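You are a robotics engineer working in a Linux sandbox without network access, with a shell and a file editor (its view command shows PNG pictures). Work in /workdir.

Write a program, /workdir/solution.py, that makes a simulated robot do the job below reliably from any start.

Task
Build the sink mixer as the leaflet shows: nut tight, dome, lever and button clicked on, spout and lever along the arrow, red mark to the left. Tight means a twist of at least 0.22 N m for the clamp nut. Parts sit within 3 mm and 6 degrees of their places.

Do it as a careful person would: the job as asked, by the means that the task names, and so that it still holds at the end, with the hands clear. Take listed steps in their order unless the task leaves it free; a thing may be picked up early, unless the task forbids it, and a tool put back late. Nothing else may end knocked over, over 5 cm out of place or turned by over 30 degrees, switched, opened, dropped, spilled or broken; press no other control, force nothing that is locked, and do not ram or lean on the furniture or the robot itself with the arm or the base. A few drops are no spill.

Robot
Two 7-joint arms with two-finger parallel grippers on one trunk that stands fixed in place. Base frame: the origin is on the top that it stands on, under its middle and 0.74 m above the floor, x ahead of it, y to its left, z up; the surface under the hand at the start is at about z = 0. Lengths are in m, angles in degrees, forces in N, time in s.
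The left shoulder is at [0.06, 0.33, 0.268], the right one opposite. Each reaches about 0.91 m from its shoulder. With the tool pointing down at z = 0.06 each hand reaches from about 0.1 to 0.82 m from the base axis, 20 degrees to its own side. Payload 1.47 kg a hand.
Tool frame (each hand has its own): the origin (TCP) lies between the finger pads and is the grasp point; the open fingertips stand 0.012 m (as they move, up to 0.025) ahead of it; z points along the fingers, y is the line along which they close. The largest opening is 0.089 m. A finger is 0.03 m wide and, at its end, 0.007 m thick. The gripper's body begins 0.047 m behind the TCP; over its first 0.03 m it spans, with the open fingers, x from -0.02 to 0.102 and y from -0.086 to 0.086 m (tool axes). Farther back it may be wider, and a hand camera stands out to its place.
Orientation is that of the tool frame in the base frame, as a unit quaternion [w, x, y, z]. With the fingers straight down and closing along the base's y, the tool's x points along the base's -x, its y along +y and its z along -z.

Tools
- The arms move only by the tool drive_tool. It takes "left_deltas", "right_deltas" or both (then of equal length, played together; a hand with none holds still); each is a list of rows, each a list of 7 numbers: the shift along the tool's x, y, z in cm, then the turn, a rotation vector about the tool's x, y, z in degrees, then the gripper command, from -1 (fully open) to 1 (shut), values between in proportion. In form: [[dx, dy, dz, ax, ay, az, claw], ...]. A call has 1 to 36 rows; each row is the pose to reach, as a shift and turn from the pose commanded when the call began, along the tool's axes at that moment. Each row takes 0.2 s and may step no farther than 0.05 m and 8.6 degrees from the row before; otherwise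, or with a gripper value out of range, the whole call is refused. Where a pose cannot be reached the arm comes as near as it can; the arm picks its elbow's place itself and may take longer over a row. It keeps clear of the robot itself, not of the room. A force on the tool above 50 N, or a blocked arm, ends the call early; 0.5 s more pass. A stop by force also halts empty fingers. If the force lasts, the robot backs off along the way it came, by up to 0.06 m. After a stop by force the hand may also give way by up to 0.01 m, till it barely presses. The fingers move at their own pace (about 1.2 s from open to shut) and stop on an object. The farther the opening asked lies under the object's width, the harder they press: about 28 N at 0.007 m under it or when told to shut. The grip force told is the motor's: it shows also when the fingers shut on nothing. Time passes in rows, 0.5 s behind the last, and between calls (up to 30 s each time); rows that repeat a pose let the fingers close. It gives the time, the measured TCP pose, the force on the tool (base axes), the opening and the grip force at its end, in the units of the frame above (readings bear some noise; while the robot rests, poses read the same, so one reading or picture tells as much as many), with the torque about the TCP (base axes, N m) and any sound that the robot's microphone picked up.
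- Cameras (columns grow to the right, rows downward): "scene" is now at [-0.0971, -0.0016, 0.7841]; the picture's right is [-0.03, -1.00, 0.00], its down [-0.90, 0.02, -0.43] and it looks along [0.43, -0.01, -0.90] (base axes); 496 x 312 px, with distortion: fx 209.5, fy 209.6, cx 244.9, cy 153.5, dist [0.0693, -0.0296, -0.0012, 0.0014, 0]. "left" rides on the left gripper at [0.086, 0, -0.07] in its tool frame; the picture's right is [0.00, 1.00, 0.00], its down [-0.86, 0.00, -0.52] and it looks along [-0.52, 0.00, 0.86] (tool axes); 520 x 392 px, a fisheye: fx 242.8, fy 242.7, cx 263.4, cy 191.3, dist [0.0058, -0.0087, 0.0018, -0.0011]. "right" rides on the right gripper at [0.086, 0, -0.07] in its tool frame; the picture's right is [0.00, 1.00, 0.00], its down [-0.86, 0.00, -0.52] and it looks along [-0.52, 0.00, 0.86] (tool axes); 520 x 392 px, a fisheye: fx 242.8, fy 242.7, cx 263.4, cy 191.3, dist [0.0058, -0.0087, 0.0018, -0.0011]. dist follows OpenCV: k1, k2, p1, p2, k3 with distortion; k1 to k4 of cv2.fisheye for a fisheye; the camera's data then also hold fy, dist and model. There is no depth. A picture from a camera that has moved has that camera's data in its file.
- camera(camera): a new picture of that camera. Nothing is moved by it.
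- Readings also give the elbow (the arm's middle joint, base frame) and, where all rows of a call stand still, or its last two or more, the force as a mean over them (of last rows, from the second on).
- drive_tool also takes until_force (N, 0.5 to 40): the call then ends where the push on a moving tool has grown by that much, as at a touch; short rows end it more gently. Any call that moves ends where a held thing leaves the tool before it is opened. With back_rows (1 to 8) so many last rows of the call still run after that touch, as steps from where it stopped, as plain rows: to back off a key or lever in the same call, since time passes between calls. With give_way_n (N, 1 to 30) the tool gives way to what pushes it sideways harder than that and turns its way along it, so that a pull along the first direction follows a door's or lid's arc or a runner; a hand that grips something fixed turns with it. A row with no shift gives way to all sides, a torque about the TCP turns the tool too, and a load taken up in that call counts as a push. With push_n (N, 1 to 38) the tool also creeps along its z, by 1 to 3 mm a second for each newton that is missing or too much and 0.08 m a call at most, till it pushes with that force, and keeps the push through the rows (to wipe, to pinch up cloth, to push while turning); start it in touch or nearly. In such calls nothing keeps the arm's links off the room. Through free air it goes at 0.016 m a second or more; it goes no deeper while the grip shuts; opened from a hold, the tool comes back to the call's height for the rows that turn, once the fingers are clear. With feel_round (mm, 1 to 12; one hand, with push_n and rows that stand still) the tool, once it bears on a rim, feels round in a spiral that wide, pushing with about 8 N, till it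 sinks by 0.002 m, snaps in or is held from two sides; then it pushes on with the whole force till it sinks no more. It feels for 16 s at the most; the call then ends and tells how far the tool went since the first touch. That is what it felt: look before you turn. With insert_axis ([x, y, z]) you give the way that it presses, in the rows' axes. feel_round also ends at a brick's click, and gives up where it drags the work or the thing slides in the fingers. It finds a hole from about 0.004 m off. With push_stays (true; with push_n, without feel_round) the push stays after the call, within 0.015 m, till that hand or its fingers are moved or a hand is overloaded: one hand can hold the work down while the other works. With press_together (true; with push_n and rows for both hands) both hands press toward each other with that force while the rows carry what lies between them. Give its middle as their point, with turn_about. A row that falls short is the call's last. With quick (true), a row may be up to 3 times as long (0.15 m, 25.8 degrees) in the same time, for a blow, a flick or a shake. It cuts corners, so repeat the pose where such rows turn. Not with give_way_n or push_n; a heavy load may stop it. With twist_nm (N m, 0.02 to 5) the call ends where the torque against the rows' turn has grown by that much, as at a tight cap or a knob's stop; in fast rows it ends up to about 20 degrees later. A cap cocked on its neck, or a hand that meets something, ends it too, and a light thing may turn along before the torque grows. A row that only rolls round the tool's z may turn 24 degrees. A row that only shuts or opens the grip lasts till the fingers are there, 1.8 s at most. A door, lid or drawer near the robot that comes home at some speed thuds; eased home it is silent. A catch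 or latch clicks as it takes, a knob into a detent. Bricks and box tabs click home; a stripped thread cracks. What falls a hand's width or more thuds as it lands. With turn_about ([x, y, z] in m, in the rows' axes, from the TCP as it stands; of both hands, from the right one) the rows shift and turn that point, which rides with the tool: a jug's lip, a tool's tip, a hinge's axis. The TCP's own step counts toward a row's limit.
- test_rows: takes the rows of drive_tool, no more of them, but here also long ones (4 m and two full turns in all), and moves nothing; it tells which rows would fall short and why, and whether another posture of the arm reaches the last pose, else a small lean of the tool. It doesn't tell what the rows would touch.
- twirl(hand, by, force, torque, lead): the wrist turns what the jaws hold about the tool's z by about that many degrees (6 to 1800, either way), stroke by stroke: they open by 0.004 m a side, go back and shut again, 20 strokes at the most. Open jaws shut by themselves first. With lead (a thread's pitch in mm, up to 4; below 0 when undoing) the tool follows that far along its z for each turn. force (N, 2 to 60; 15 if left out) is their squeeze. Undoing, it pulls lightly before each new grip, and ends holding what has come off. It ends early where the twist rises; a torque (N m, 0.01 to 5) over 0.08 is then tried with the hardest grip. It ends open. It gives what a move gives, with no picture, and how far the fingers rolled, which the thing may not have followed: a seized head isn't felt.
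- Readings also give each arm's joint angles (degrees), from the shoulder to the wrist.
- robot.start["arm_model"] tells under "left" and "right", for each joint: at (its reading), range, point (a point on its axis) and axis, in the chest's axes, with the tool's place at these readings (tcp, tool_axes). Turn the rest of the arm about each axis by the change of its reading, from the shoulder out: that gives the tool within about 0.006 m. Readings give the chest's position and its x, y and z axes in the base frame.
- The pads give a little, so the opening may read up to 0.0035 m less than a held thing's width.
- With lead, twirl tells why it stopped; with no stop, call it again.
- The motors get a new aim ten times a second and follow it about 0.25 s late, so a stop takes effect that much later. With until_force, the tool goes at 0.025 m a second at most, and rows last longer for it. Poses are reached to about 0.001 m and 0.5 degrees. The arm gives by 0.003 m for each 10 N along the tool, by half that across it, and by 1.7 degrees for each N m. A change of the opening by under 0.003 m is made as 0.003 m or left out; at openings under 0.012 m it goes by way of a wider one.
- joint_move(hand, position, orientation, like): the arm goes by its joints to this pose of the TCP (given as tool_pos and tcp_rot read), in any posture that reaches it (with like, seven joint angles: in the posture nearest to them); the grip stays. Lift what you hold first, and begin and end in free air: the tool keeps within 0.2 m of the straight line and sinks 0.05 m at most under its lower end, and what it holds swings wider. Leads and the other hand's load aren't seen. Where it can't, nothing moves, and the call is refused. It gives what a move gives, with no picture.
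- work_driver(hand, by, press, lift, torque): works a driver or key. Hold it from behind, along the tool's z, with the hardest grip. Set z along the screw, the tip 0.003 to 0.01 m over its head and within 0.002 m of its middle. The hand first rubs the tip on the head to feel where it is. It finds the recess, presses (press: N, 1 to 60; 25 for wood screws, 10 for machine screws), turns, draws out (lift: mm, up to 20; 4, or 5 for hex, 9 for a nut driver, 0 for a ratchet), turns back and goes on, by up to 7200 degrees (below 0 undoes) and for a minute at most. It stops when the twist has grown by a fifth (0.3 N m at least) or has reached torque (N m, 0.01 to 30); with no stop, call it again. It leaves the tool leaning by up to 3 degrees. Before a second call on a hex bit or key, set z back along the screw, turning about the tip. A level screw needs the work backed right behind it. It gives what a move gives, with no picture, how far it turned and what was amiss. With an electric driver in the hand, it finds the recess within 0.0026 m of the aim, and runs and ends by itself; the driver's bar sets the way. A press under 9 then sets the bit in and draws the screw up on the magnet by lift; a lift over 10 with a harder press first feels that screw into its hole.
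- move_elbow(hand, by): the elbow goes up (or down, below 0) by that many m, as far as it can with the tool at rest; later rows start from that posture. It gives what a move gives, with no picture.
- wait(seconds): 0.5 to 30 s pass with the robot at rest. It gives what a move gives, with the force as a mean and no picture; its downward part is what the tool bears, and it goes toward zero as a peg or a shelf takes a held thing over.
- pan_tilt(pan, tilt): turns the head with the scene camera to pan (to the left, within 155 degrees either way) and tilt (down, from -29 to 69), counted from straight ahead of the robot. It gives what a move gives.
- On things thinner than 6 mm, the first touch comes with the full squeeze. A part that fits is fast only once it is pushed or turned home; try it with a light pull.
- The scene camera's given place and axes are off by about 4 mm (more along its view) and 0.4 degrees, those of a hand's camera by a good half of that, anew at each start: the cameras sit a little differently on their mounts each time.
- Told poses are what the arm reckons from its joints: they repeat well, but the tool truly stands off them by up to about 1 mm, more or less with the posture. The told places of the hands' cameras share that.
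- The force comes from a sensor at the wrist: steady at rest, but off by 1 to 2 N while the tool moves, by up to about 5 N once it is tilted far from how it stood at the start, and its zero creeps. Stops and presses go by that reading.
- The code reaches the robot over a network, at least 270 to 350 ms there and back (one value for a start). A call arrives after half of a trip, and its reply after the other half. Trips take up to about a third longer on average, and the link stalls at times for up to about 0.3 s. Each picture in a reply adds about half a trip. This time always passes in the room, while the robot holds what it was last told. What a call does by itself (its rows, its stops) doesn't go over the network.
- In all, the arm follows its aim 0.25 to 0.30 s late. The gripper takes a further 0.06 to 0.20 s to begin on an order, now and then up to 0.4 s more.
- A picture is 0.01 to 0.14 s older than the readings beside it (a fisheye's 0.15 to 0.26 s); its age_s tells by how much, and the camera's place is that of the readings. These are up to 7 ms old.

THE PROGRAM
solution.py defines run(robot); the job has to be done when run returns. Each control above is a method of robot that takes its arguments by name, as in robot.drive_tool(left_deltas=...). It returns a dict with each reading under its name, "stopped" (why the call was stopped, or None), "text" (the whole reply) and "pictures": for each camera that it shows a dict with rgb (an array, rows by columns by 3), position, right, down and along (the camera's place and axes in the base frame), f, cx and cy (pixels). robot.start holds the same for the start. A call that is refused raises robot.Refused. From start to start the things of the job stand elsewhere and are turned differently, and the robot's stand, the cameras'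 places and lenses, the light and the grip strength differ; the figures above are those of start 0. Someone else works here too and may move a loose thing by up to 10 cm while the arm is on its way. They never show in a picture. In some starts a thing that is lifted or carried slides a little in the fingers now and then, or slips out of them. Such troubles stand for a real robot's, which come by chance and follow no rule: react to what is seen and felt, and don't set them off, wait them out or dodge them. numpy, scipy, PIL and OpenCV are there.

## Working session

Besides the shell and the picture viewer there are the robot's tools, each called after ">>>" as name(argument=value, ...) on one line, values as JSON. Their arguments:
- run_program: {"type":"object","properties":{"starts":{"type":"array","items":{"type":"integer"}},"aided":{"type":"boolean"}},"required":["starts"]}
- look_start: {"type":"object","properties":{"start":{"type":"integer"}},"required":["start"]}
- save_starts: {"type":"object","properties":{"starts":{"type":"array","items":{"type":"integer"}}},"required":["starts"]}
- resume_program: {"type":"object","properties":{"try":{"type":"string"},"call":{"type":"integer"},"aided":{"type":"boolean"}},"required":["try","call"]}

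Start 0 reads:
clock: 0.0
left_tool_pos: [0.354, 0.1674, 0.3805]
left_tcp_rot: [0.0, 0.0, 1.0, 0.0]
left_wrist_force: [0.0, 0.0, 0.0]
left_moment: [0.0, 0.0, 0.0]
left_width: 0.0887
left_grip_force: 0.0
left_joint angles: [60.8, -29.4, -22.6, 116.7, -10.9, 90.8, -139.3]
left_elbow: [0.028, 0.4281, 0.547]
right_tool_pos: [0.4254, -0.1821, 0.3107]
right_tcp_rot: [0.0, 0.0, 1.0, -0.001]
right_wrist_force: [0.0, 0.0, 0.0]
right_moment: [0.0, 0.0, 0.0]
right_width: 0.0887
right_grip_force: 0.0
right_joint angles: [83.1, -28.0, -49.1, 119.4, -21.2, 80.5, -138.7]
right_elbow: [0.086, -0.441, 0.543]
chest position: [-0.0001, -0.0002, 0.2679]
chest axes: [[1.0, -0.0002, 0.0], [0.0002, 1.0, 0.0], [0.0, 0.0, 1.0]]
head pan, tilt: [-1.5, 64.2]
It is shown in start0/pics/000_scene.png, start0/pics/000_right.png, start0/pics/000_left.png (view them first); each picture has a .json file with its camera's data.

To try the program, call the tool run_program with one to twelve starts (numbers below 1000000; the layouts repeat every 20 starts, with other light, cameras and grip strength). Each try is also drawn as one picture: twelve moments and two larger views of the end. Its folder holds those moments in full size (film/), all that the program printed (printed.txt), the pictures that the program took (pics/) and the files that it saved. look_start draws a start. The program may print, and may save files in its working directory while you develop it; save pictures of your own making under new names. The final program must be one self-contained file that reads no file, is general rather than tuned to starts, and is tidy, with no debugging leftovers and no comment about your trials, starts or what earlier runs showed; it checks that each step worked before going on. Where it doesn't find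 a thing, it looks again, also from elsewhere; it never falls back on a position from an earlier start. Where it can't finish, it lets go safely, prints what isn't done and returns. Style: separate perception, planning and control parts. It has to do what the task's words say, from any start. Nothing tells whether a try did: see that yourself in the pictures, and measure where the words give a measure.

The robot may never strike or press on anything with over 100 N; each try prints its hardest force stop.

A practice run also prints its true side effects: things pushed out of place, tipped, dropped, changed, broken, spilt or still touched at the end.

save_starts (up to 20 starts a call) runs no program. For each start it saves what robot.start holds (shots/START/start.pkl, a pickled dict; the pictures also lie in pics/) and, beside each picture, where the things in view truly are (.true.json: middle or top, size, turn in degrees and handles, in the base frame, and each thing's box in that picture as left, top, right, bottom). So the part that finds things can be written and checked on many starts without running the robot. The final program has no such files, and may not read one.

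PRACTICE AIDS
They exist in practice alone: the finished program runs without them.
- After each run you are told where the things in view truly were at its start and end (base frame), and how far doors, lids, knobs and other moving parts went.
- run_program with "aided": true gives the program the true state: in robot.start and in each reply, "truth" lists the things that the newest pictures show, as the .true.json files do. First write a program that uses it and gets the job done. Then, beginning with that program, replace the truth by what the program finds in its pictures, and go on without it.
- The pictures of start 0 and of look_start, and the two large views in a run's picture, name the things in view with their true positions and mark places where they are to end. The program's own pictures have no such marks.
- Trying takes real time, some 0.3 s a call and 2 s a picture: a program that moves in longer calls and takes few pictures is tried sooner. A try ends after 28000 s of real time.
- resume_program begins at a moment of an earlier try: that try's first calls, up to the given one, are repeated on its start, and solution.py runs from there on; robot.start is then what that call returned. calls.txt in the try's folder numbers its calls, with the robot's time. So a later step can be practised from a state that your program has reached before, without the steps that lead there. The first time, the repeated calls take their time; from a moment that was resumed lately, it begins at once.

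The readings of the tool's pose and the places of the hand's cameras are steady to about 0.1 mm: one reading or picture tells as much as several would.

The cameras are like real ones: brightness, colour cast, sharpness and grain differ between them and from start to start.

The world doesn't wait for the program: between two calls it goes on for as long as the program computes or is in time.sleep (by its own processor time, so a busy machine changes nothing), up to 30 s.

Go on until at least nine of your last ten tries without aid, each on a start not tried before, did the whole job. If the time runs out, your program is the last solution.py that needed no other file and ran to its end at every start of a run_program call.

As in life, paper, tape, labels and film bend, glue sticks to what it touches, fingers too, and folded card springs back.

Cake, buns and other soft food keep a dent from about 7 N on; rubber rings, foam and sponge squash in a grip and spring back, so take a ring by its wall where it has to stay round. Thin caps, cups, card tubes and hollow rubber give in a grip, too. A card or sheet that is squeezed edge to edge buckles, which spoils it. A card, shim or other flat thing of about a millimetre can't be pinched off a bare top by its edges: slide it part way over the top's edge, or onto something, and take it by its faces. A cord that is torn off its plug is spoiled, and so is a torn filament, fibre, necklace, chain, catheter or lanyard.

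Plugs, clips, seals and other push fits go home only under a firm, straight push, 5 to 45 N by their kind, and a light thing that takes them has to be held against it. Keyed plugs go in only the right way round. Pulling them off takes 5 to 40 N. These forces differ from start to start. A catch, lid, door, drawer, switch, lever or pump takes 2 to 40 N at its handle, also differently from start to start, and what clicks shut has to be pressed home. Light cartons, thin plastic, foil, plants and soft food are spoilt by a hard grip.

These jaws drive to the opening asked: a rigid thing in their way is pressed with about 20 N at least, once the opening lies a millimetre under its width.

```bash
cd /workdir; ls -laR . | head -50; cat start0/pics/*.json; nproc; free -g; python3 -c "import numpy, scipy, cv2, PIL; print(numpy.__version__, scipy.__version__, cv2.__version__, PIL.__version__)"; python3 --version
```

```text
.:
total 16
drwxr-xr-x  4 agent agent 4096 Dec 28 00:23 .
drwxr-xr-x 22 root  root  4096 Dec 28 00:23 ..
drwxr-xr-x  2 agent agent 4096 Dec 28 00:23 pics
drwxr-xr-x  3 agent agent 4096 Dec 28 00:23 start0

./pics:
total 8
drwxr-xr-x 2 agent agent 4096 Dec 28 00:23 .
drwxr-xr-x 4 agent agent 4096 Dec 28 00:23 ..

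./start0:
total 12
drwxr-xr-x 3 agent agent 4096 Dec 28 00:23 .
drwxr-xr-x 4 agent agent 4096 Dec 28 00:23 ..
drwxr-xr-x 2 agent agent 4096 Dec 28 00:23 pics

./start0/pics:
total 724
drwxr-xr-x 2 agent agent   4096 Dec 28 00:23 .
drwxr-xr-x 3 agent agent   4096 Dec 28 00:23 ..
-rw-r--r-- 1 agent agent    273 Jan  1  1970 000_left.json
-rw-r--r-- 1 agent agent 253497 Jan  1  1970 000_left.png
-rw-r--r-- 1 agent agent    275 Jan  1  1970 000_right.json
-rw-r--r-- 1 agent agent 265627 Jan  1  1970 000_right.png
-rw-r--r-- 1 agent agent    279 Jan  1  1970 000_scene.json
-rw-r--r-- 1 agent agent 198313 Jan  1  1970 000_scene.png
{"position": [0.2686, 0.1684, 0.4514], "right": [-0.0004, 1.0, 0.0008], "down": [0.8559, -0.0001, 0.5171], "along": [0.5171, 0.0009, -0.8559], "f": 242.8, "cx": 263.4, "cy": 191.3, "fy": 242.7, "dist": [0.0058, -0.0087, 0.0018, -0.0011], "model": "fisheye", "age_s": 0.202}{"position": [0.3399, -0.1815, 0.3808], "right": [-0.0002, 1.0, -0.0017], "down": [0.8555, 0.0011, 0.5177], "along": [0.5177, -0.0013, -0.8555], "f": 242.8, "cx": 263.4, "cy": 191.3, "fy": 242.7, "dist": [0.0058, -0.0087, 0.0018, -0.0011], "model": "fisheye", "age_s": 0.207}{"position": [-0.0971, -0.0016, 0.7841], "right": [-0.0266, -0.9996, 0.0], "down": [-0.9003, 0.024, -0.4345], "along": [0.4344, -0.0116, -0.9006], "f": 209.5, "cx": 244.9, "cy": 153.5, "fy": 209.6, "dist": [0.0693, -0.0296, -0.0012, 0.0014, 0], "model": "radial", "age_s": 0.127}2
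               total        used        free      shared  buff/cache   available
Mem:               3           0           3           0           0           3
Swap:              0           0           0
2.3.5 1.16.1 4.12.0 12.3.0
Python 3.13.15
```

View /workdir/start0/pics/000_scene.png

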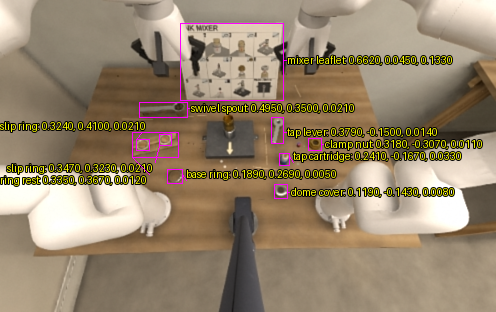

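View /workdir/start0/pics/000_right.png

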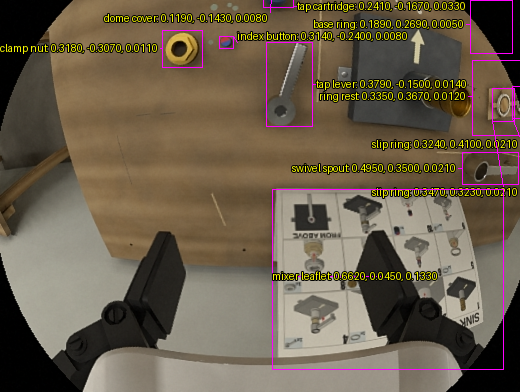

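View /workdir/start0/pics/000_left.png

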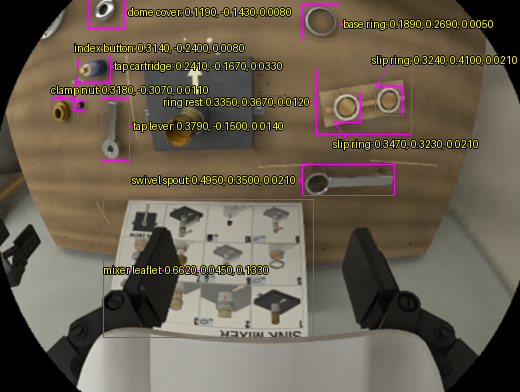

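>>> save_starts(starts=[0,1,2,3,4,5,6,7,8,9,10,11,12,13,14,15,16,17,18,19])

```text
shots/0: start.pkl, pics/000_scene.true.json, pics/000_right.true.json, pics/000_left.true.json
shots/1: start.pkl, pics/000_scene.true.json, pics/000_right.true.json, pics/000_left.true.json
shots/2: start.pkl, pics/000_scene.true.json, pics/000_right.true.json, pics/000_left.true.json
shots/3: start.pkl, pics/000_scene.true.json, pics/000_right.true.json, pics/000_left.true.json
shots/4: start.pkl, pics/000_scene.true.json, pics/000_right.true.json, pics/000_left.true.json
shots/5: start.pkl, pics/000_scene.true.json, pics/000_right.true.json, pics/000_left.true.json
shots/6: start.pkl, pics/000_scene.true.json, pics/000_right.true.json, pics/000_left.true.json
shots/7: start.pkl, pics/000_scene.true.json, pics/000_right.true.json, pics/000_left.true.json
shots/8: start.pkl, pics/000_scene.true.json, pics/000_right.true.json, pics/000_left.true.json
shots/9: start.pkl, pics/000_scene.true.json, pics/000_right.true.json, pics/000_left.true.json
shots/10: start.pkl, pics/000_scene.true.json, pics/000_right.true.json, pics/000_left.true.json
shots/11: start.pkl, pics/000_scene.true.json, pics/000_right.true.json, pics/000_left.true.json
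shots/12: start.pkl, pics/000_scene.true.json, pics/000_right.true.json, pics/000_left.true.json
shots/13: start.pkl, pics/000_scene.true.json, pics/000_right.true.json, pics/000_left.true.json
shots/14: start.pkl, pics/000_scene.true.json, pics/000_right.true.json, pics/000_left.true.json
shots/15: start.pkl, pics/000_scene.true.json, pics/000_right.true.json, pics/000_left.true.json
shots/16: start.pkl, pics/000_scene.true.json, pics/000_right.true.json, pics/000_left.true.json
shots/17: start.pkl, pics/000_scene.true.json, pics/000_right.true.json, pics/000_left.true.json
shots/18: start.pkl, pics/000_scene.true.json, pics/000_right.true.json, pics/000_left.true.json
shots/19: start.pkl, pics/000_scene.true.json, pics/000_right.true.json, pics/000_left.true.json
```

```bash
cd /workdir; ls -R shots/0; cat shots/0/pics/000_scene.true.json; echo; cat shots/0/pics/000_right.true.json; echo; python3 -c "
import pickle
d=pickle.load(open('shots/0/start.pkl','rb'))
for k,v in d.items():
    if k=='pictures':
        for c,p in v.items():
            print(c,{a:(b if a!='rgb' else b.shape) for a,b in p.items()})
    else: print(k,':',v)
"
```

```text
shots/0:
pics
start.pkl

shots/0/pics:
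000_left.json
000_left.png
000_left.true.json
000_right.json
000_right.png
000_right.true.json
000_scene.json
000_scene.png
000_scene.true.json
{"time_s": 0.0, "things": [{"name": "base ring", "centre": [0.189, 0.269, 0.005], "size": [0.058, 0.058, 0.01], "yaw": 114.0, "tilt": 0, "foot_top_z": [0.0, 0.01], "box": [167, 169, 182, 183]}, {"name": "slip ring", "centre": [0.324, 0.41, 0.021], "size": [0.05, 0.05, 0.005], "yaw": -75.0, "tilt": 0, "foot_top_z": [0.018, 0.023], "box": [136, 139, 149, 150]}, {"name": "swivel spout", "centre": [0.495, 0.35, 0.021], "size": [0.05, 0.197, 0.042], "yaw": -177.0, "tilt": 0, "foot_top_z": [0.0, 0.042], "box": [139, 102, 187, 117]}, {"name": "slip ring", "centre": [0.347, 0.323, 0.021], "size": [0.05, 0.05, 0.005], "yaw": -75.0, "tilt": 0, "foot_top_z": [0.018, 0.023], "box": [159, 134, 171, 145]}, {"name": "tap cartridge", "centre": [0.241, -0.167, 0.033], "size": [0.035, 0.038, 0.066], "yaw": -170.0, "tilt": 0, "foot_top_z": [0.0, 0.066], "box": [279, 153, 289, 165]}, {"name": "clamp nut", "centre": [0.318, -0.307, 0.011], "size": [0.05, 0.05, 0.022], "yaw": -8.0, "tilt": 0, "foot_top_z": [0.0, 0.022], "box": [308, 138, 321, 150]}, {"name": "dome cover", "centre": [0.119, -0.143, 0.008], "size": [0.05, 0.05, 0.016], "yaw": -8.0, "tilt": 0, "foot_top_z": [0.0, 0.017], "box": [274, 184, 287, 198]}, {"name": "tap lever", "centre": [0.379, -0.15, 0.014], "size": [0.044, 0.127, 0.027], "yaw": -106.0, "tilt": 0, "foot_top_z": [0.0, 0.027], "box": [271, 117, 283, 143]}, {"name": "index button", "centre": [0.314, -0.24, 0.008], "size": [0.016, 0.016, 0.016], "yaw": 18.0, "tilt": 0, "foot_top_z": [0.0, 0.016]}, {"name": "mixer leaflet", "centre": [0.662, 0.045, 0.133], "size": [0.42, 0.193, 0.265], "yaw": -91.0, "tilt": 0, "foot_top_z": [0.0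, 0.265], "box": [180, 23, 283, 100]}, {"name": "ring rest", "centre": [0.335, 0.367, 0.012], "size": [0.18, 0.07, 0.024], "yaw": -75.0, "tilt": 0, "foot_top_z": [0.0, 0.024], "box": [132, 132, 178, 157]}]}
{"time_s": 0.0, "things": [{"name": "base ring", "centre": [0.189, 0.269, 0.005], "size": [0.058, 0.058, 0.01], "yaw": 114.0, "tilt": 0, "foot_top_z": [0.0, 0.01], "box": [470, 0, 512, 53]}, {"name": "slip ring", "centre": [0.324, 0.41, 0.021], "size": [0.05, 0.05, 0.005], "yaw": -75.0, "tilt": 0, "foot_top_z": [0.018, 0.023], "box": [512, 86, 530, 118]}, {"name": "swivel spout", "centre": [0.495, 0.35, 0.021], "size": [0.05, 0.197, 0.042], "yaw": -177.0, "tilt": 0, "foot_top_z": [0.0, 0.042], "box": [462, 152, 518, 184]}, {"name": "slip ring", "centre": [0.347, 0.323, 0.021], "size": [0.05, 0.05, 0.005], "yaw": -75.0, "tilt": 0, "foot_top_z": [0.018, 0.023], "box": [492, 88, 514, 121]}, {"name": "tap cartridge", "centre": [0.241, -0.167, 0.033], "size": [0.035, 0.038, 0.066], "yaw": -170.0, "tilt": 0, "foot_top_z": [0.0, 0.066], "box": [263, -21, 293, 7]}, {"name": "clamp nut", "centre": [0.318, -0.307, 0.011], "size": [0.05, 0.05, 0.022], "yaw": -8.0, "tilt": 0, "foot_top_z": [0.0, 0.022], "box": [162, 30, 202, 67]}, {"name": "dome cover", "centre": [0.119, -0.143, 0.008], "size": [0.05, 0.05, 0.016], "yaw": -8.0, "tilt": 0, "foot_top_z": [0.0, 0.017], "box": [274, -82, 314, -54]}, {"name": "tap lever", "centre": [0.379, -0.15, 0.014], "size": [0.044, 0.127, 0.027], "yaw": -106.0, "tilt": 0, "foot_top_z": [0.0, 0.027], "box": [266, 42, 312, 126]}, {"name": "index button", "centre": [0.314, -0.24, 0.008], "size": [0.016, 0.016, 0.016], "yaw": 18.0, "tilt": 0, "foot_top_z": [0.0, 0.016], "box": [219, 36, 233, 48]}, {"name": "mixer leaflet", "centre": [0.662, 0.045, 0.133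], "size": [0.42, 0.193, 0.265], "yaw": -91.0, "tilt": 0, "foot_top_z": [0.0, 0.265], "box": [272, 189, 503, 369]}, {"name": "ring rest", "centre": [0.335, 0.367, 0.012], "size": [0.18, 0.07, 0.024], "yaw": -75.0, "tilt": 0, "foot_top_z": [0.0, 0.024], "box": [472, 60, 533, 135]}]}
stopped : None
text : clock: 0.0
left_tool_pos: [0.354, 0.1674, 0.3805]
left_tcp_rot: [0.0, 0.0, 1.0, 0.0]
left_wrist_force: [0.0, 0.0, 0.0]
left_moment: [0.0, 0.0, 0.0]
left_width: 0.0887
left_grip_force: 0.0
left_joint angles: [60.8, -29.4, -22.6, 116.7, -10.9, 90.8, -139.3]
left_elbow: [0.028, 0.4281, 0.547]
right_tool_pos: [0.4254, -0.1821, 0.3107]
right_tcp_rot: [0.0, 0.0, 1.0, -0.001]
right_wrist_force: [0.0, 0.0, 0.0]
right_moment: [0.0, 0.0, 0.0]
right_width: 0.0887
right_grip_force: 0.0
right_joint angles: [83.1, -28.0, -49.1, 119.4, -21.2, 80.5, -138.7]
right_elbow: [0.086, -0.441, 0.543]
chest position: [-0.0001, -0.0002, 0.2679]
chest axes: [[1.0, -0.0002, 0.0], [0.0002, 1.0, 0.0], [0.0, 0.0, 1.0]]
head pan, tilt: [-1.5, 64.2]
clock : 0.0
left_tool_pos : [0.354, 0.1674, 0.3805]
left_tcp_rot : [0.0, 0.0, 1.0, 0.0]
left_wrist_force : [0.0, 0.0, 0.0]
left_moment : [0.0, 0.0, 0.0]
left_width : 0.0887
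left_grip_force : 0.0
left_joint angles : [60.8, -29.4, -22.6, 116.7, -10.9, 90.8, -139.3]
left_elbow : [0.028, 0.4281, 0.547]
right_tool_pos : [0.4254, -0.1821, 0.3107]
right_tcp_rot : [0.0, 0.0, 1.0, -0.001]
right_wrist_force : [0.0, 0.0, 0.0]
right_moment : [0.0, 0.0, 0.0]
right_width : 0.0887
right_grip_force : 0.0
right_joint angles : [83.1, -28.0, -49.1, 119.4, -21.2, 80.5, -138.7]
right_elbow : [0.086, -0.441, 0.543]
chest position : [-0.0001, -0.0002, 0.2679]
chest axes : [[1.0, -0.0002, 0.0], [0.0002, 1.0, 0.0], [0.0, 0.0, 1.0]]
head pan, tilt : [-1.5, 64.2]
scene {'position': array([-0.0971, -0.0016,  0.7841]), 'right': array([-0.0266, -0.9996,  0.    ]), 'down': array([-0.9003,  0.024 , -0.4345]), 'along': array([ 0.4344, -0.0116, -0.9006]), 'f': 209.5, 'cx': 244.9, 'cy': 153.5, 'fy': 209.6, 'dist': array([ 0.0693, -0.0296, -0.0012,  0.0014,  0.    ]), 'model': 'radial', 'age_s': 0.127, 'rgb': (312, 496, 3)}
right {'position': array([ 0.3399, -0.1815,  0.3808]), 'right': array([-2.0e-04,  1.0e+00, -1.7e-03]), 'down': array([0.8555, 0.0011, 0.5177]), 'along': array([ 0.5177, -0.0013, -0.8555]), 'f': 242.8, 'cx': 263.4, 'cy': 191.3, 'fy': 242.7, 'dist': array([ 0.0058, -0.0087,  0.0018, -0.0011]), 'model': 'fisheye', 'age_s': 0.207, 'rgb': (392, 520, 3)}
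left {'position': array([0.2686, 0.1684, 0.4514]), 'right': array([-4.e-04,  1.e+00,  8.e-04]), 'down': array([ 8.559e-01, -1.000e-04,  5.171e-01]), 'along': array([ 0.5171,  0.0009, -0.8559]), 'f': 242.8, 'cx': 263.4, 'cy': 191.3, 'fy': 242.7, 'dist': array([ 0.0058, -0.0087,  0.0018, -0.0011]), 'model': 'fisheye', 'age_s': 0.202, 'rgb': (392, 520, 3)}
arm_model : {'left': {'at': [60.75, -29.38, -22.57, 116.71, -10.89, 90.77, -139.32], 'range': [[-175.0, 175.0], [-116.0, 118.0], [-175.0, 175.0], [-3.0, 181.0], [-175.0, 175.0], [-95.0, 178.0], [-175.0, 175.0]], 'point': [[0.06, 0.33, 0.0], [0.06, 0.33, 0.0], [-0.0102, 0.4554, 0.2554], [0.028, 0.4284, 0.2791], [0.2964, 0.2168, 0.3597], [0.2964, 0.2168, 0.3597], [0.354, 0.1673, 0.2626]], 'axis': [[0.0, 0.0, -1.0], [0.8725, 0.4886, 0.0], [0.2397, -0.428, -0.8714], [0.6422, 0.743, -0.1883], [-0.7581, 0.652, -0.013], [0.652, 0.7582, 0.0006], [0.0, -0.0008, 1.0]], 'slides': [False, False, False, False, False, False, False], 'tcp': [0.354, 0.1675, 0.1129], 'tool_axes': [[-1.0, 0.0003, 0.0], [0.0003, 1.0, 0.0008], [0.0, 0.0008, -1.0]]}, 'right': {'at': [83.14, -28.03, -49.11, 119.39, -21.21, 80.51, -138.74], 'range': [[-175.0, 175.0], [-116.0, 118.0], [-175.0, 175.0], [-3.0, 181.0], [-175.0, 175.0], [-95.0, 178.0], [-175.0, 175.0]], 'point': [[0.06, -0.33, 0.0], [0.06, -0.33, 0.0], [0.0435, -0.4667, 0.2587], [0.0866, -0.4413, 0.2748], [0.368, -0.2318, 0.2895], [0.368, -0.2318, 0.2895], [0.4252, -0.1818, 0.1925]], 'axis': [[0.0, 0.0, 1.0], [-0.9928, 0.1195, 0.0], [-0.0561, -0.4666, 0.8827], [-0.5702, 0.7407, 0.3553], [0.7417, 0.6501, -0.1652], [-0.6594, 0.7518, -0.0016], [0.0008, -0.0015, -1.0]], 'slides': [False, False, False, False, False, False, False], 'tcp': [0.4253, -0.182, 0.0427], 'tool_axes': [[-1.0, 0.0001, -0.0008], [0.0001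, 1.0, -0.0015], [0.0008, -0.0015, -1.0]]}}
```

```bash
cd /workdir; mkdir -p v; cat > mont.py <<'E'
import sys, cv2, numpy as np
def mont(ims, cols, scale=1, labels=None, interp=cv2.INTER_CUBIC):
    ims=[cv2.resize(i,None,fx=scale,fy=scale,interpolation=interp) if scale!=1 else i.copy() for i in ims]
    h=max(i.shape[0] for i in ims); w=max(i.shape[1] for i in ims)
    rows=(len(ims)+cols-1)//cols
    out=np.zeros((rows*h,cols*w,3),np.uint8)
    for k,i in enumerate(ims):
        if i.ndim==2: i=cv2.cvtColor(i,cv2.COLOR_GRAY2BGR)
        r,c=divmod(k,cols)
        out[r*h:r*h+i.shape[0],c*w:c*w+i.shape[1]]=i
        if labels: cv2.putText(out,str(labels[k]),(c*w+3,r*h+14),cv2.FONT_HERSHEY_SIMPLEX,0.45,(0,255,255),1)
    return out
if __name__=='__main__':
    out=sys.argv[1]; cols=int(sys.argv[2]); sc=float(sys.argv[3]); fs=sys.argv[4:]
    cv2.imwrite(out,mont([cv2.imread(f) for f in fs],cols,sc,[f.split('/')[-1] for f in fs]))
E
python3 - <<'E'
import pickle,cv2,json
from mont import mont
ims=[]
for s in range(20):
    d=pickle.load(open(f'shots/{s}/start.pkl','rb'))
    ims.append(d['pictures']['scene']['rgb'][:,:,::-1])
    print(s,d['left_tool_pos'],d['right_tool_pos'],d['pictures']['scene']['position'],d['pictures']['scene']['f'],d['head pan, tilt'],d['chest position'], d['pictures']['scene']['rgb'].shape, d['pictures']['left']['f'], d['pictures']['left']['rgb'].shape)
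cv2.imwrite('v/m.png',mont(ims,4,1,list(range(20))))
import collections
T=collections.defaultdict(list)
for s in range(20):
    for t in json.load(open(f'shots/{s}/pics/000_scene.true.json'))['things']:
        T[t['name']].append((s,t['centre'],t['size'],t['yaw'],t['tilt']))
for k,v in T.items():
    print(k)
    for x in v: print('  ',*x)
E
```

```text
0 [0.354, 0.1674, 0.3805] [0.4254, -0.1821, 0.3107] [-0.0971 -0.0016  0.7841] 209.5 [-1.5, 64.2] [-0.0001, -0.0002, 0.2679] (312, 496, 3) 242.8 (392, 520, 3)
1 [0.3915, 0.0158, 0.399] [0.3869, -0.2526, 0.3117] [-0.0957 -0.0079  0.7881] 225.6 [-7.0, 62.0] [0.0, -0.0001, 0.2678] (312, 496, 3) 242.8 (392, 520, 3)
2 [0.3732, 0.2737, 0.3722] [0.3823, -0.0849, 0.4049] [-0.0949  0.002   0.7884] 208.4 [1.8, 61.8] [0.0002, -0.0001, 0.2681] (312, 496, 3) 242.8 (392, 520, 3)
3 [0.3344, 0.2025, 0.3514] [0.3699, -0.1286, 0.3469] [-0.0995 -0.0052  0.7845] 248.9 [-4.9, 65.4] [-0.0001, -0.0, 0.268] (312, 496, 3) 242.8 (392, 520, 3)
4 [0.4564, 0.0776, 0.39] [0.3679, -0.2805, 0.3776] [-0.0986 -0.0075  0.7854] 251.3 [-7.0, 64.5] [-0.0001, -0.0, 0.2679] (312, 496, 3) 242.8 (392, 520, 3)
5 [0.3752, 0.113, 0.3942] [0.4091, -0.2163, 0.3154] [-0.0924  0.0017  0.7908] 245.7 [1.5, 59.7] [-0.0001, 0.0001, 0.2682] (312, 496, 3) 242.8 (392, 520, 3)
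6 [0.3785, 0.1004, 0.3675] [0.3478, -0.1806, 0.374] [-0.0995 -0.0129  0.7854] 235.4 [-12.0, 64.5] [-0.0002, -0.0, 0.2679] (312, 496, 3) 242.8 (392, 520, 3)
7 [0.3178, 0.0388, 0.4064] [0.3391, -0.315, 0.3656] [-0.0969 -0.0176  0.7888] 227.0 [-15.6, 61.5] [-0.0, 0.0, 0.2681] (312, 496, 3) 242.8 (392, 520, 3)
8 [0.3897, 0.0356, 0.3284] [0.3246, -0.3296, 0.3989] [-0.0979 -0.0118  0.7866] 228.8 [-10.8, 63.4] [0.0001, 0.0001, 0.2681] (312, 496, 3) 242.8 (392, 520, 3)
9 [0.382, 0.085, 0.3227] [0.3814, -0.2611, 0.3485] [-0.0937 -0.0074  0.79  ] 238.0 [-6.5, 60.5] [-0.0, -0.0001, 0.2681] (312, 496, 3) 242.8 (392, 520, 3)
10 [0.3974, 0.2369, 0.3458] [0.3745, -0.1149, 0.3201] [-0.0932  0.0077  0.7904] 209.3 [6.5, 60.0] [-0.0001, -0.0, 0.2682] (312, 496, 3) 242.8 (392, 520, 3)
11 [0.3715, 0.1258, 0.3159] [0.4014, -0.2307, 0.324] [-0.0953  0.0049  0.7881] 241.1 [4.3, 62.0] [-0.0, -0.0, 0.268] (312, 496, 3) 242.8 (392, 520, 3)
12 [0.3657, 0.1394, 0.3215] [0.3608, -0.152, 0.393] [-0.0923  0.0035  0.791 ] 196.9 [2.9, 59.5] [0.0, -0.0, 0.2678] (312, 496, 3) 242.8 (392, 520, 3)
13 [0.4014, 0.2305, 0.3064] [0.3579, -0.1603, 0.3746] [-0.0946  0.0216  0.7922] 200.0 [18.3, 58.6] [-0.0002, 0.0, 0.2679] (312, 496, 3) 242.8 (392, 520, 3)
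14 [0.3597, 0.157, 0.385] [0.362, -0.1486, 0.3428] [-0.0955  0.0025  0.7877] 254.2 [2.2, 62.3] [-0.0002, -0.0001, 0.268] (312, 496, 3) 242.8 (392, 520, 3)
15 [0.3697, 0.1292, 0.3778] [0.3974, -0.236, 0.3026] [-0.0952  0.005   0.7882] 216.5 [4.4, 62.0] [0.0001, -0.0, 0.2681] (312, 496, 3) 242.8 (392, 520, 3)
16 [0.4968, 0.0021, 0.314] [0.4234, -0.4778, 0.3847] [-0.0938 -0.006   0.7897] 214.2 [-5.2, 60.7] [0.0, 0.0, 0.2682] (312, 496, 3) 242.8 (392, 520, 3)
17 [0.4106, 0.2126, 0.3039] [0.3863, -0.0639, 0.328] [-0.0959  0.0152  0.7891] 208.7 [13.4, 61.2] [-0.0001, 0.0001, 0.268] (312, 496, 3) 242.8 (392, 520, 3)
18 [0.3723, 0.1229, 0.3684] [0.3553, -0.1658, 0.3416] [-0.0902  0.005   0.7933] 231.7 [4.2, 57.6] [0.0002, 0.0001, 0.268] (312, 496, 3) 242.8 (392, 520, 3)
19 [0.367, 0.1367, 0.3944] [0.3391, -0.1969, 0.3742] [-0.0969  0.0064  0.7868] 223.9 [5.7, 63.2] [0.0, -0.0002, 0.2679] (312, 496, 3) 242.8 (392, 520, 3)
base ring
   0 [0.189, 0.269, 0.005] [0.058, 0.058, 0.01] 114.0 0
   1 [0.174, -0.083, 0.005] [0.058, 0.058, 0.01] -124.0 0
   2 [0.495, 0.129, 0.005] [0.058, 0.058, 0.01] 0.0 0
   3 [0.159, 0.249, 0.005] [0.058, 0.058, 0.01] -26.0 0
   4 [0.112, 0.02, 0.005] [0.058, 0.058, 0.01] 7.0 0
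   5 [0.461, 0.152, 0.005] [0.058, 0.058, 0.01] -139.0 0
   6 [0.14, 0.11, 0.005] [0.058, 0.058, 0.01] 73.0 0
   7 [0.483, 0.296, 0.005] [0.058, 0.058, 0.01] 13.0 0
   8 [0.157, -0.053, 0.005] [0.058, 0.058, 0.01] 92.0 0
   9 [0.174, -0.06, 0.005] [0.058, 0.058, 0.01] 56.0 0
   10 [0.467, 0.136, 0.005] [0.058, 0.058, 0.01] 50.0 0
   11 [0.235, 0.186, 0.005] [0.058, 0.058, 0.01] -28.0 0
   12 [0.205, -0.037, 0.005] [0.058, 0.058, 0.01] 20.0 0
   13 [0.172, 0.169, 0.005] [0.058, 0.058, 0.01] 52.0 0
   14 [0.447, 0.395, 0.005] [0.058, 0.058, 0.01] 163.0 0
   15 [0.196, -0.014, 0.005] [0.058, 0.058, 0.01] 39.0 0
   16 [0.181, -0.058, 0.005] [0.058, 0.058, 0.01] -55.0 0
   17 [0.139, 0.158, 0.005] [0.058, 0.058, 0.01] 69.0 0
   18 [0.483, 0.092, 0.005] [0.058, 0.058, 0.01] 78.0 0
   19 [0.196, 0.077, 0.005] [0.058, 0.058, 0.01] -150.0 0
slip ring
   0 [0.324, 0.41, 0.021] [0.05, 0.05, 0.005] -75.0 0
   0 [0.347, 0.323, 0.021] [0.05, 0.05, 0.005] -75.0 0
   1 [0.234, 0.205, 0.021] [0.05, 0.05, 0.005] -66.0 0
   1 [0.27, 0.123, 0.021] [0.05, 0.05, 0.005] -66.0 0
   2 [0.325, 0.327, 0.021] [0.05, 0.05, 0.005] -118.0 0
   2 [0.283, 0.248, 0.021] [0.05, 0.05, 0.005] -118.0 0
   3 [0.32, 0.301, 0.021] [0.05, 0.05, 0.005] -84.0 0
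   3 [0.33, 0.211, 0.021] [0.05, 0.05, 0.005] -84.0 0
   4 [0.265, 0.354, 0.021] [0.05, 0.05, 0.005] -91.0 0
   4 [0.264, 0.264, 0.021] [0.05, 0.05, 0.005] -91.0 0
   5 [0.216, 0.333, 0.021] [0.05, 0.05, 0.005] -63.0 0
   5 [0.257, 0.253, 0.021] [0.05, 0.05, 0.005] -63.0 0
   6 [0.265, 0.242, 0.021] [0.05, 0.05, 0.005] -96.0 0
   6 [0.256, 0.152, 0.021] [0.05, 0.05, 0.005] -96.0 0
   7 [0.21, 0.195, 0.021] [0.05, 0.05, 0.005] -55.0 0
   7 [0.262, 0.122, 0.021] [0.05, 0.05, 0.005] -55.0 0
   8 [0.283, 0.255, 0.021] [0.05, 0.05, 0.005] -77.0 0
   8 [0.304, 0.168, 0.021] [0.05, 0.05, 0.005] -77.0 0
   9 [0.358, 0.304, 0.021] [0.05, 0.05, 0.005] -101.0 0
   9 [0.342, 0.216, 0.021] [0.05, 0.05, 0.005] -101.0 0
   10 [0.331, 0.341, 0.021] [0.05, 0.05, 0.005] -106.0 0
   10 [0.306, 0.255, 0.021] [0.05, 0.05, 0.005] -106.0 0
   11 [0.337, 0.357, 0.021] [0.05, 0.05, 0.005] -90.0 0
   11 [0.336, 0.267, 0.021] [0.05, 0.05, 0.005] -90.0 0
   12 [0.41, 0.292, 0.021] [0.05, 0.05, 0.005] -122.0 0
   12 [0.362, 0.215, 0.021] [0.05, 0.05, 0.005] -122.0 0
   13 [0.333, 0.385, 0.021] [0.05, 0.05, 0.005] -102.0 0
   13 [0.315, 0.297, 0.021] [0.05, 0.05, 0.005] -102.0 0
   14 [0.2, 0.304, 0.021] [0.05, 0.05, 0.005] -52.0 0
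   14 [0.255, 0.233, 0.021] [0.05, 0.05, 0.005] -52.0 0
   15 [0.27, 0.233, 0.021] [0.05, 0.05, 0.005] -123.0 0
   15 [0.221, 0.157, 0.021] [0.05, 0.05, 0.005] -123.0 0
   16 [0.279, 0.214, 0.021] [0.05, 0.05, 0.005] -76.0 0
   16 [0.3, 0.127, 0.021] [0.05, 0.05, 0.005] -76.0 0
   17 [0.285, 0.402, 0.021] [0.05, 0.05, 0.005] -84.0 0
   17 [0.294, 0.313, 0.021] [0.05, 0.05, 0.005] -84.0 0
   18 [0.235, 0.28, 0.021] [0.05, 0.05, 0.005] -79.0 0
   18 [0.252, 0.191, 0.021] [0.05, 0.05, 0.005] -79.0 0
   19 [0.257, 0.381, 0.021] [0.05, 0.05, 0.005] -116.0 0
   19 [0.218, 0.3, 0.021] [0.05, 0.05, 0.005] -116.0 0
swivel spout
   0 [0.495, 0.35, 0.021] [0.05, 0.197, 0.042] -177.0 0
   1 [0.475, 0.162, 0.021] [0.05, 0.197, 0.042] -9.0 0
   2 [0.513, 0.409, 0.021] [0.05, 0.197, 0.042] 65.0 0
   3 [0.416, 0.165, 0.021] [0.05, 0.197, 0.042] -180.0 0
   4 [0.463, 0.212, 0.021] [0.05, 0.197, 0.042] -10.0 0
   5 [0.493, 0.309, 0.021] [0.05, 0.197, 0.042] -162.0 0
   6 [0.421, 0.192, 0.021] [0.05, 0.197, 0.042] 8.0 0
   7 [0.487, 0.013, 0.021] [0.05, 0.197, 0.042] 12.0 0
   8 [0.473, 0.3, 0.021] [0.05, 0.197, 0.042] -72.0 0
   9 [0.58, 0.329, 0.021] [0.05, 0.197, 0.042] -109.0 0
   10 [0.461, 0.32, 0.021] [0.05, 0.197, 0.042] 2.0 0
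   11 [0.457, 0.291, 0.021] [0.05, 0.197, 0.042] 11.0 0
   12 [0.552, 0.261, 0.021] [0.05, 0.197, 0.042] 158.0 0
   13 [0.441, 0.274, 0.021] [0.05, 0.197, 0.042] 9.0 0
   14 [0.473, 0.179, 0.021] [0.05, 0.197, 0.042] 5.0 0
   15 [0.476, 0.27, 0.021] [0.05, 0.197, 0.042] 0.0 0
   16 [0.456, 0.198, 0.021] [0.05, 0.197, 0.042] -9.0 0
   17 [0.497, 0.462, 0.021] [0.05, 0.197, 0.042] 38.0 0
   18 [0.562, 0.266, 0.021] [0.05, 0.197, 0.042] -120.0 0
   19 [0.476, 0.205, 0.021] [0.05, 0.197, 0.042] 24.0 0
tap cartridge
   0 [0.241, -0.167, 0.033] [0.035, 0.038, 0.066] -170.0 0
   1 [0.48, -0.118, 0.033] [0.035, 0.038, 0.066] 81.0 0
   2 [0.159, 0.047, 0.033] [0.035, 0.038, 0.066] -93.0 0
   3 [0.112, -0.07, 0.033] [0.035, 0.038, 0.066] -9.0 0
   4 [0.474, -0.086, 0.033] [0.035, 0.038, 0.066] 118.0 0
   5 [0.22, -0.186, 0.033] [0.035, 0.038, 0.066] -91.0 0
   6 [0.075, -0.162, 0.033] [0.035, 0.038, 0.066] 74.0 0
   7 [0.179, -0.106, 0.033] [0.035, 0.038, 0.066] -144.0 0
   8 [0.174, -0.163, 0.033] [0.035, 0.038, 0.066] -35.0 0
   9 [0.449, 0.048, 0.033] [0.035, 0.038, 0.066] -38.0 0
   10 [0.487, -0.091, 0.033] [0.035, 0.038, 0.066] -29.0 0
   11 [0.221, -0.147, 0.033] [0.035, 0.038, 0.066] -15.0 0
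   12 [0.221, 0.086, 0.033] [0.035, 0.038, 0.066] 64.0 0
   13 [0.13, 0.028, 0.033] [0.035, 0.038, 0.066] 60.0 0
   14 [0.157, -0.2, 0.033] [0.035, 0.038, 0.066] -91.0 0
   15 [0.479, -0.016, 0.033] [0.035, 0.038, 0.066] -31.0 0
   16 [0.309, -0.21, 0.033] [0.035, 0.038, 0.066] 162.0 0
   17 [0.148, -0.052, 0.033] [0.035, 0.038, 0.066] 76.0 0
   18 [0.421, -0.143, 0.033] [0.035, 0.038, 0.066] -25.0 0
   19 [0.274, -0.129, 0.033] [0.035, 0.038, 0.066] 15.0 0
clamp nut
   0 [0.318, -0.307, 0.011] [0.05, 0.05, 0.022] -8.0 0
   1 [0.232, -0.394, 0.011] [0.05, 0.05, 0.022] 175.0 0
   2 [0.364, -0.261, 0.011] [0.05, 0.05, 0.022] 101.0 0
   3 [0.188, -0.357, 0.011] [0.05, 0.05, 0.022] -125.0 0
   4 [0.196, -0.389, 0.011] [0.05, 0.05, 0.022] -4.0 0
   5 [0.24, -0.279, 0.011] [0.05, 0.05, 0.022] 99.0 0
   6 [0.198, -0.415, 0.011] [0.05, 0.05, 0.022] -41.0 0
   7 [0.284, -0.466, 0.011] [0.05, 0.05, 0.022] -109.0 0
   8 [0.238, -0.426, 0.011] [0.05, 0.05, 0.022] 53.0 0
   9 [0.27, -0.347, 0.011] [0.05, 0.05, 0.022] 149.0 0
   10 [0.279, -0.259, 0.011] [0.05, 0.05, 0.022] 87.0 0
   11 [0.172, -0.264, 0.011] [0.05, 0.05, 0.022] 2.0 0
   12 [0.285, -0.367, 0.011] [0.05, 0.05, 0.022] -73.0 0
   13 [0.072, -0.2, 0.011] [0.05, 0.05, 0.022] 166.0 0
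   14 [0.353, -0.218, 0.011] [0.05, 0.05, 0.022] -162.0 0
   15 [0.289, -0.199, 0.011] [0.05, 0.05, 0.022] -33.0 0
   16 [0.283, -0.422, 0.011] [0.05, 0.05, 0.022] 8.0 0
   17 [0.245, -0.112, 0.011] [0.05, 0.05, 0.022] 76.0 0
   18 [0.276, -0.335, 0.011] [0.05, 0.05, 0.022] -140.0 0
   19 [0.104, -0.048, 0.011] [0.05, 0.05, 0.022] 79.0 0
dome cover
   0 [0.119, -0.143, 0.008] [0.05, 0.05, 0.016] -8.0 0
   1 [0.291, -0.25, 0.008] [0.05, 0.05, 0.016] 41.0 0
   2 [0.487, 0.019, 0.008] [0.05, 0.05, 0.016] -63.0 0
   3 [0.327, 0.103, 0.008] [0.05, 0.05, 0.016] -161.0 0
   4 [0.174, -0.202, 0.008] [0.05, 0.05, 0.016] -94.0 0
   5 [0.229, -0.036, 0.008] [0.05, 0.05, 0.016] 9.0 0
   6 [0.462, -0.073, 0.008] [0.05, 0.05, 0.016] -38.0 0
   7 [0.257, -0.277, 0.008] [0.05, 0.05, 0.016] 60.0 0
   8 [0.214, -0.258, 0.008] [0.05, 0.05, 0.016] 167.0 0
   9 [0.383, -0.403, 0.008] [0.05, 0.05, 0.016] -138.0 0
   10 [0.194, 0.097, 0.008] [0.05, 0.05, 0.016] 51.0 0
   11 [0.467, -0.112, 0.008] [0.05, 0.05, 0.016] 31.0 0
   12 [0.496, -0.047, 0.008] [0.05, 0.05, 0.016] -74.0 0
   13 [0.392, -0.22, 0.008] [0.05, 0.05, 0.016] -48.0 0
   14 [0.245, -0.151, 0.008] [0.05, 0.05, 0.016] -1.0 0
   15 [0.163, -0.135, 0.008] [0.05, 0.05, 0.016] 74.0 0
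   16 [0.322, -0.332, 0.008] [0.05, 0.05, 0.016] -37.0 0
   17 [0.455, -0.226, 0.008] [0.05, 0.05, 0.016] 168.0 0
   18 [0.482, -0.059, 0.008] [0.05, 0.05, 0.016] -174.0 0
   19 [0.205, -0.043, 0.008] [0.05, 0.05, 0.016] 175.0 0
tap lever
   0 [0.379, -0.15, 0.014] [0.044, 0.127, 0.027] -106.0 0
   1 [0.48, -0.306, 0.014] [0.044, 0.127, 0.027] -15.0 0
   2 [0.459, -0.115, 0.014] [0.044, 0.127, 0.027] -100.0 0
   3 [0.335, -0.354, 0.014] [0.044, 0.127, 0.027] -11.0 0
   4 [0.367, -0.283, 0.014] [0.044, 0.127, 0.027] 31.0 0
   5 [0.431, -0.146, 0.014] [0.044, 0.127, 0.027] 74.0 0
   6 [0.423, -0.259, 0.014] [0.044, 0.127, 0.027] 21.0 0
   7 [0.455, -0.323, 0.014] [0.044, 0.127, 0.027] -62.0 0
   8 [0.39, -0.228, 0.014] [0.044, 0.127, 0.027] -89.0 0
   9 [0.47, -0.261, 0.014] [0.044, 0.127, 0.027] 101.0 0
   10 [0.396, -0.218, 0.014] [0.044, 0.127, 0.027] -139.0 0
   11 [0.385, -0.231, 0.014] [0.044, 0.127, 0.027] -171.0 0
   12 [0.421, -0.293, 0.014] [0.044, 0.127, 0.027] -180.0 0
   13 [0.424, -0.077, 0.014] [0.044, 0.127, 0.027] 116.0 0
   14 [0.483, -0.19, 0.014] [0.044, 0.127, 0.027] 168.0 0
   15 [0.405, -0.23, 0.014] [0.044, 0.127, 0.027] -46.0 0
   16 [0.531, -0.29, 0.014] [0.044, 0.127, 0.027] 120.0 0
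   17 [0.416, -0.115, 0.014] [0.044, 0.127, 0.027] -155.0 0
   18 [0.266, -0.181, 0.014] [0.044, 0.127, 0.027] -70.0 0
   19 [0.512, -0.037, 0.014] [0.044, 0.127, 0.027] 9.0 0
index button
   0 [0.314, -0.24, 0.008] [0.016, 0.016, 0.016] 18.0 0
   1 [0.413, -0.238, 0.008] [0.016, 0.016, 0.016] 177.0 0
   2 [0.317, -0.198, 0.008] [0.016, 0.016, 0.016] 5.0 0
   3 [0.32, -0.222, 0.008] [0.016, 0.016, 0.016] 60.0 0
   4 [0.239, -0.225, 0.008] [0.016, 0.016, 0.016] 98.0 0
   5 [0.403, -0.376, 0.008] [0.016, 0.016, 0.016] -142.0 0
   6 [0.301, -0.302, 0.008] [0.016, 0.016, 0.016] -110.0 0
   7 [0.291, -0.341, 0.008] [0.016, 0.016, 0.016] 173.0 0
   8 [0.246, -0.332, 0.008] [0.016, 0.016, 0.016] 133.0 0
   9 [0.334, -0.321, 0.008] [0.016, 0.016, 0.016] 3.0 0
   10 [0.218, -0.286, 0.008] [0.016, 0.016, 0.016] 141.0 0
   11 [0.365, -0.343, 0.008] [0.016, 0.016, 0.016] 140.0 0
   12 [0.256, -0.21, 0.008] [0.016, 0.016, 0.016] 3.0 0
   13 [0.238, -0.213, 0.008] [0.016, 0.016, 0.016] -158.0 0
   14 [0.48, -0.336, 0.008] [0.016, 0.016, 0.016] -102.0 0
   15 [0.265, -0.277, 0.008] [0.016, 0.016, 0.016] 64.0 0
   16 [0.468, -0.414, 0.008] [0.016, 0.016, 0.016] -124.0 0
   17 [0.319, -0.174, 0.008] [0.016, 0.016, 0.016] -111.0 0
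   18 [0.357, -0.387, 0.008] [0.016, 0.016, 0.016] 95.0 0
   19 [0.446, -0.26, 0.008] [0.016, 0.016, 0.016] 145.0 0
mixer leaflet
   0 [0.662, 0.045, 0.133] [0.42, 0.193, 0.265] -91.0 0
   1 [0.649, -0.08, 0.133] [0.42, 0.193, 0.265] -87.0 0
   2 [0.661, 0.039, 0.133] [0.42, 0.193, 0.265] -91.0 0
   3 [0.611, -0.04, 0.133] [0.42, 0.193, 0.265] -88.0 0
   4 [0.641, -0.021, 0.133] [0.42, 0.193, 0.265] -91.0 0
   5 [0.647, -0.06, 0.133] [0.42, 0.193, 0.265] -85.0 0
   6 [0.615, -0.063, 0.133] [0.42, 0.193, 0.265] -90.0 0
   8 [0.609, -0.05, 0.133] [0.42, 0.193, 0.265] -90.0 0
   9 [0.656, 0.016, 0.133] [0.42, 0.193, 0.265] -90.0 0
   10 [0.648, -0.013, 0.133] [0.42, 0.193, 0.265] -89.0 0
   11 [0.644, 0.06, 0.133] [0.42, 0.193, 0.265] -95.0 0
   12 [0.651, -0.104, 0.133] [0.42, 0.193, 0.265] -90.0 0
   13 [0.609, 0.05, 0.133] [0.42, 0.193, 0.265] -90.0 0
   14 [0.656, 0.02, 0.133] [0.42, 0.193, 0.265] -91.0 0
   15 [0.641, -0.029, 0.133] [0.42, 0.193, 0.265] -86.0 0
   16 [0.623, 0.003, 0.133] [0.42, 0.193, 0.265] -92.0 0
   17 [0.596, 0.068, 0.133] [0.42, 0.193, 0.265] -90.0 0
   18 [0.636, -0.068, 0.133] [0.42, 0.193, 0.265] -91.0 0
   19 [0.659, 0.093, 0.133] [0.42, 0.193, 0.265] -90.0 0
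ring rest
   0 [0.335, 0.367, 0.012] [0.18, 0.07, 0.024] -75.0 0
   1 [0.252, 0.164, 0.012] [0.18, 0.07, 0.024] -66.0 0
   2 [0.304, 0.287, 0.012] [0.18, 0.07, 0.024] -118.0 0
   3 [0.325, 0.256, 0.012] [0.18, 0.07, 0.024] -84.0 0
   5 [0.236, 0.293, 0.012] [0.18, 0.07, 0.024] -63.0 0
   6 [0.261, 0.197, 0.012] [0.18, 0.07, 0.024] -96.0 0
   7 [0.236, 0.158, 0.012] [0.18, 0.07, 0.024] -55.0 0
   8 [0.293, 0.211, 0.012] [0.18, 0.07, 0.024] -77.0 0
   9 [0.35, 0.26, 0.012] [0.18, 0.07, 0.024] -101.0 0
   10 [0.318, 0.298, 0.012] [0.18, 0.07, 0.024] -106.0 0
   11 [0.336, 0.312, 0.012] [0.18, 0.07, 0.024] -90.0 0
   12 [0.386, 0.254, 0.012] [0.18, 0.07, 0.024] -122.0 0
   13 [0.324, 0.341, 0.012] [0.18, 0.07, 0.024] -102.0 0
   14 [0.227, 0.268, 0.012] [0.18, 0.07, 0.024] -52.0 0
   15 [0.246, 0.195, 0.012] [0.18, 0.07, 0.024] -123.0 0
   16 [0.29, 0.171, 0.012] [0.18, 0.07, 0.024] -76.0 0
   17 [0.29, 0.357, 0.012] [0.18, 0.07, 0.024] -84.0 0
   18 [0.243, 0.236, 0.012] [0.18, 0.07, 0.024] -79.0 0
```

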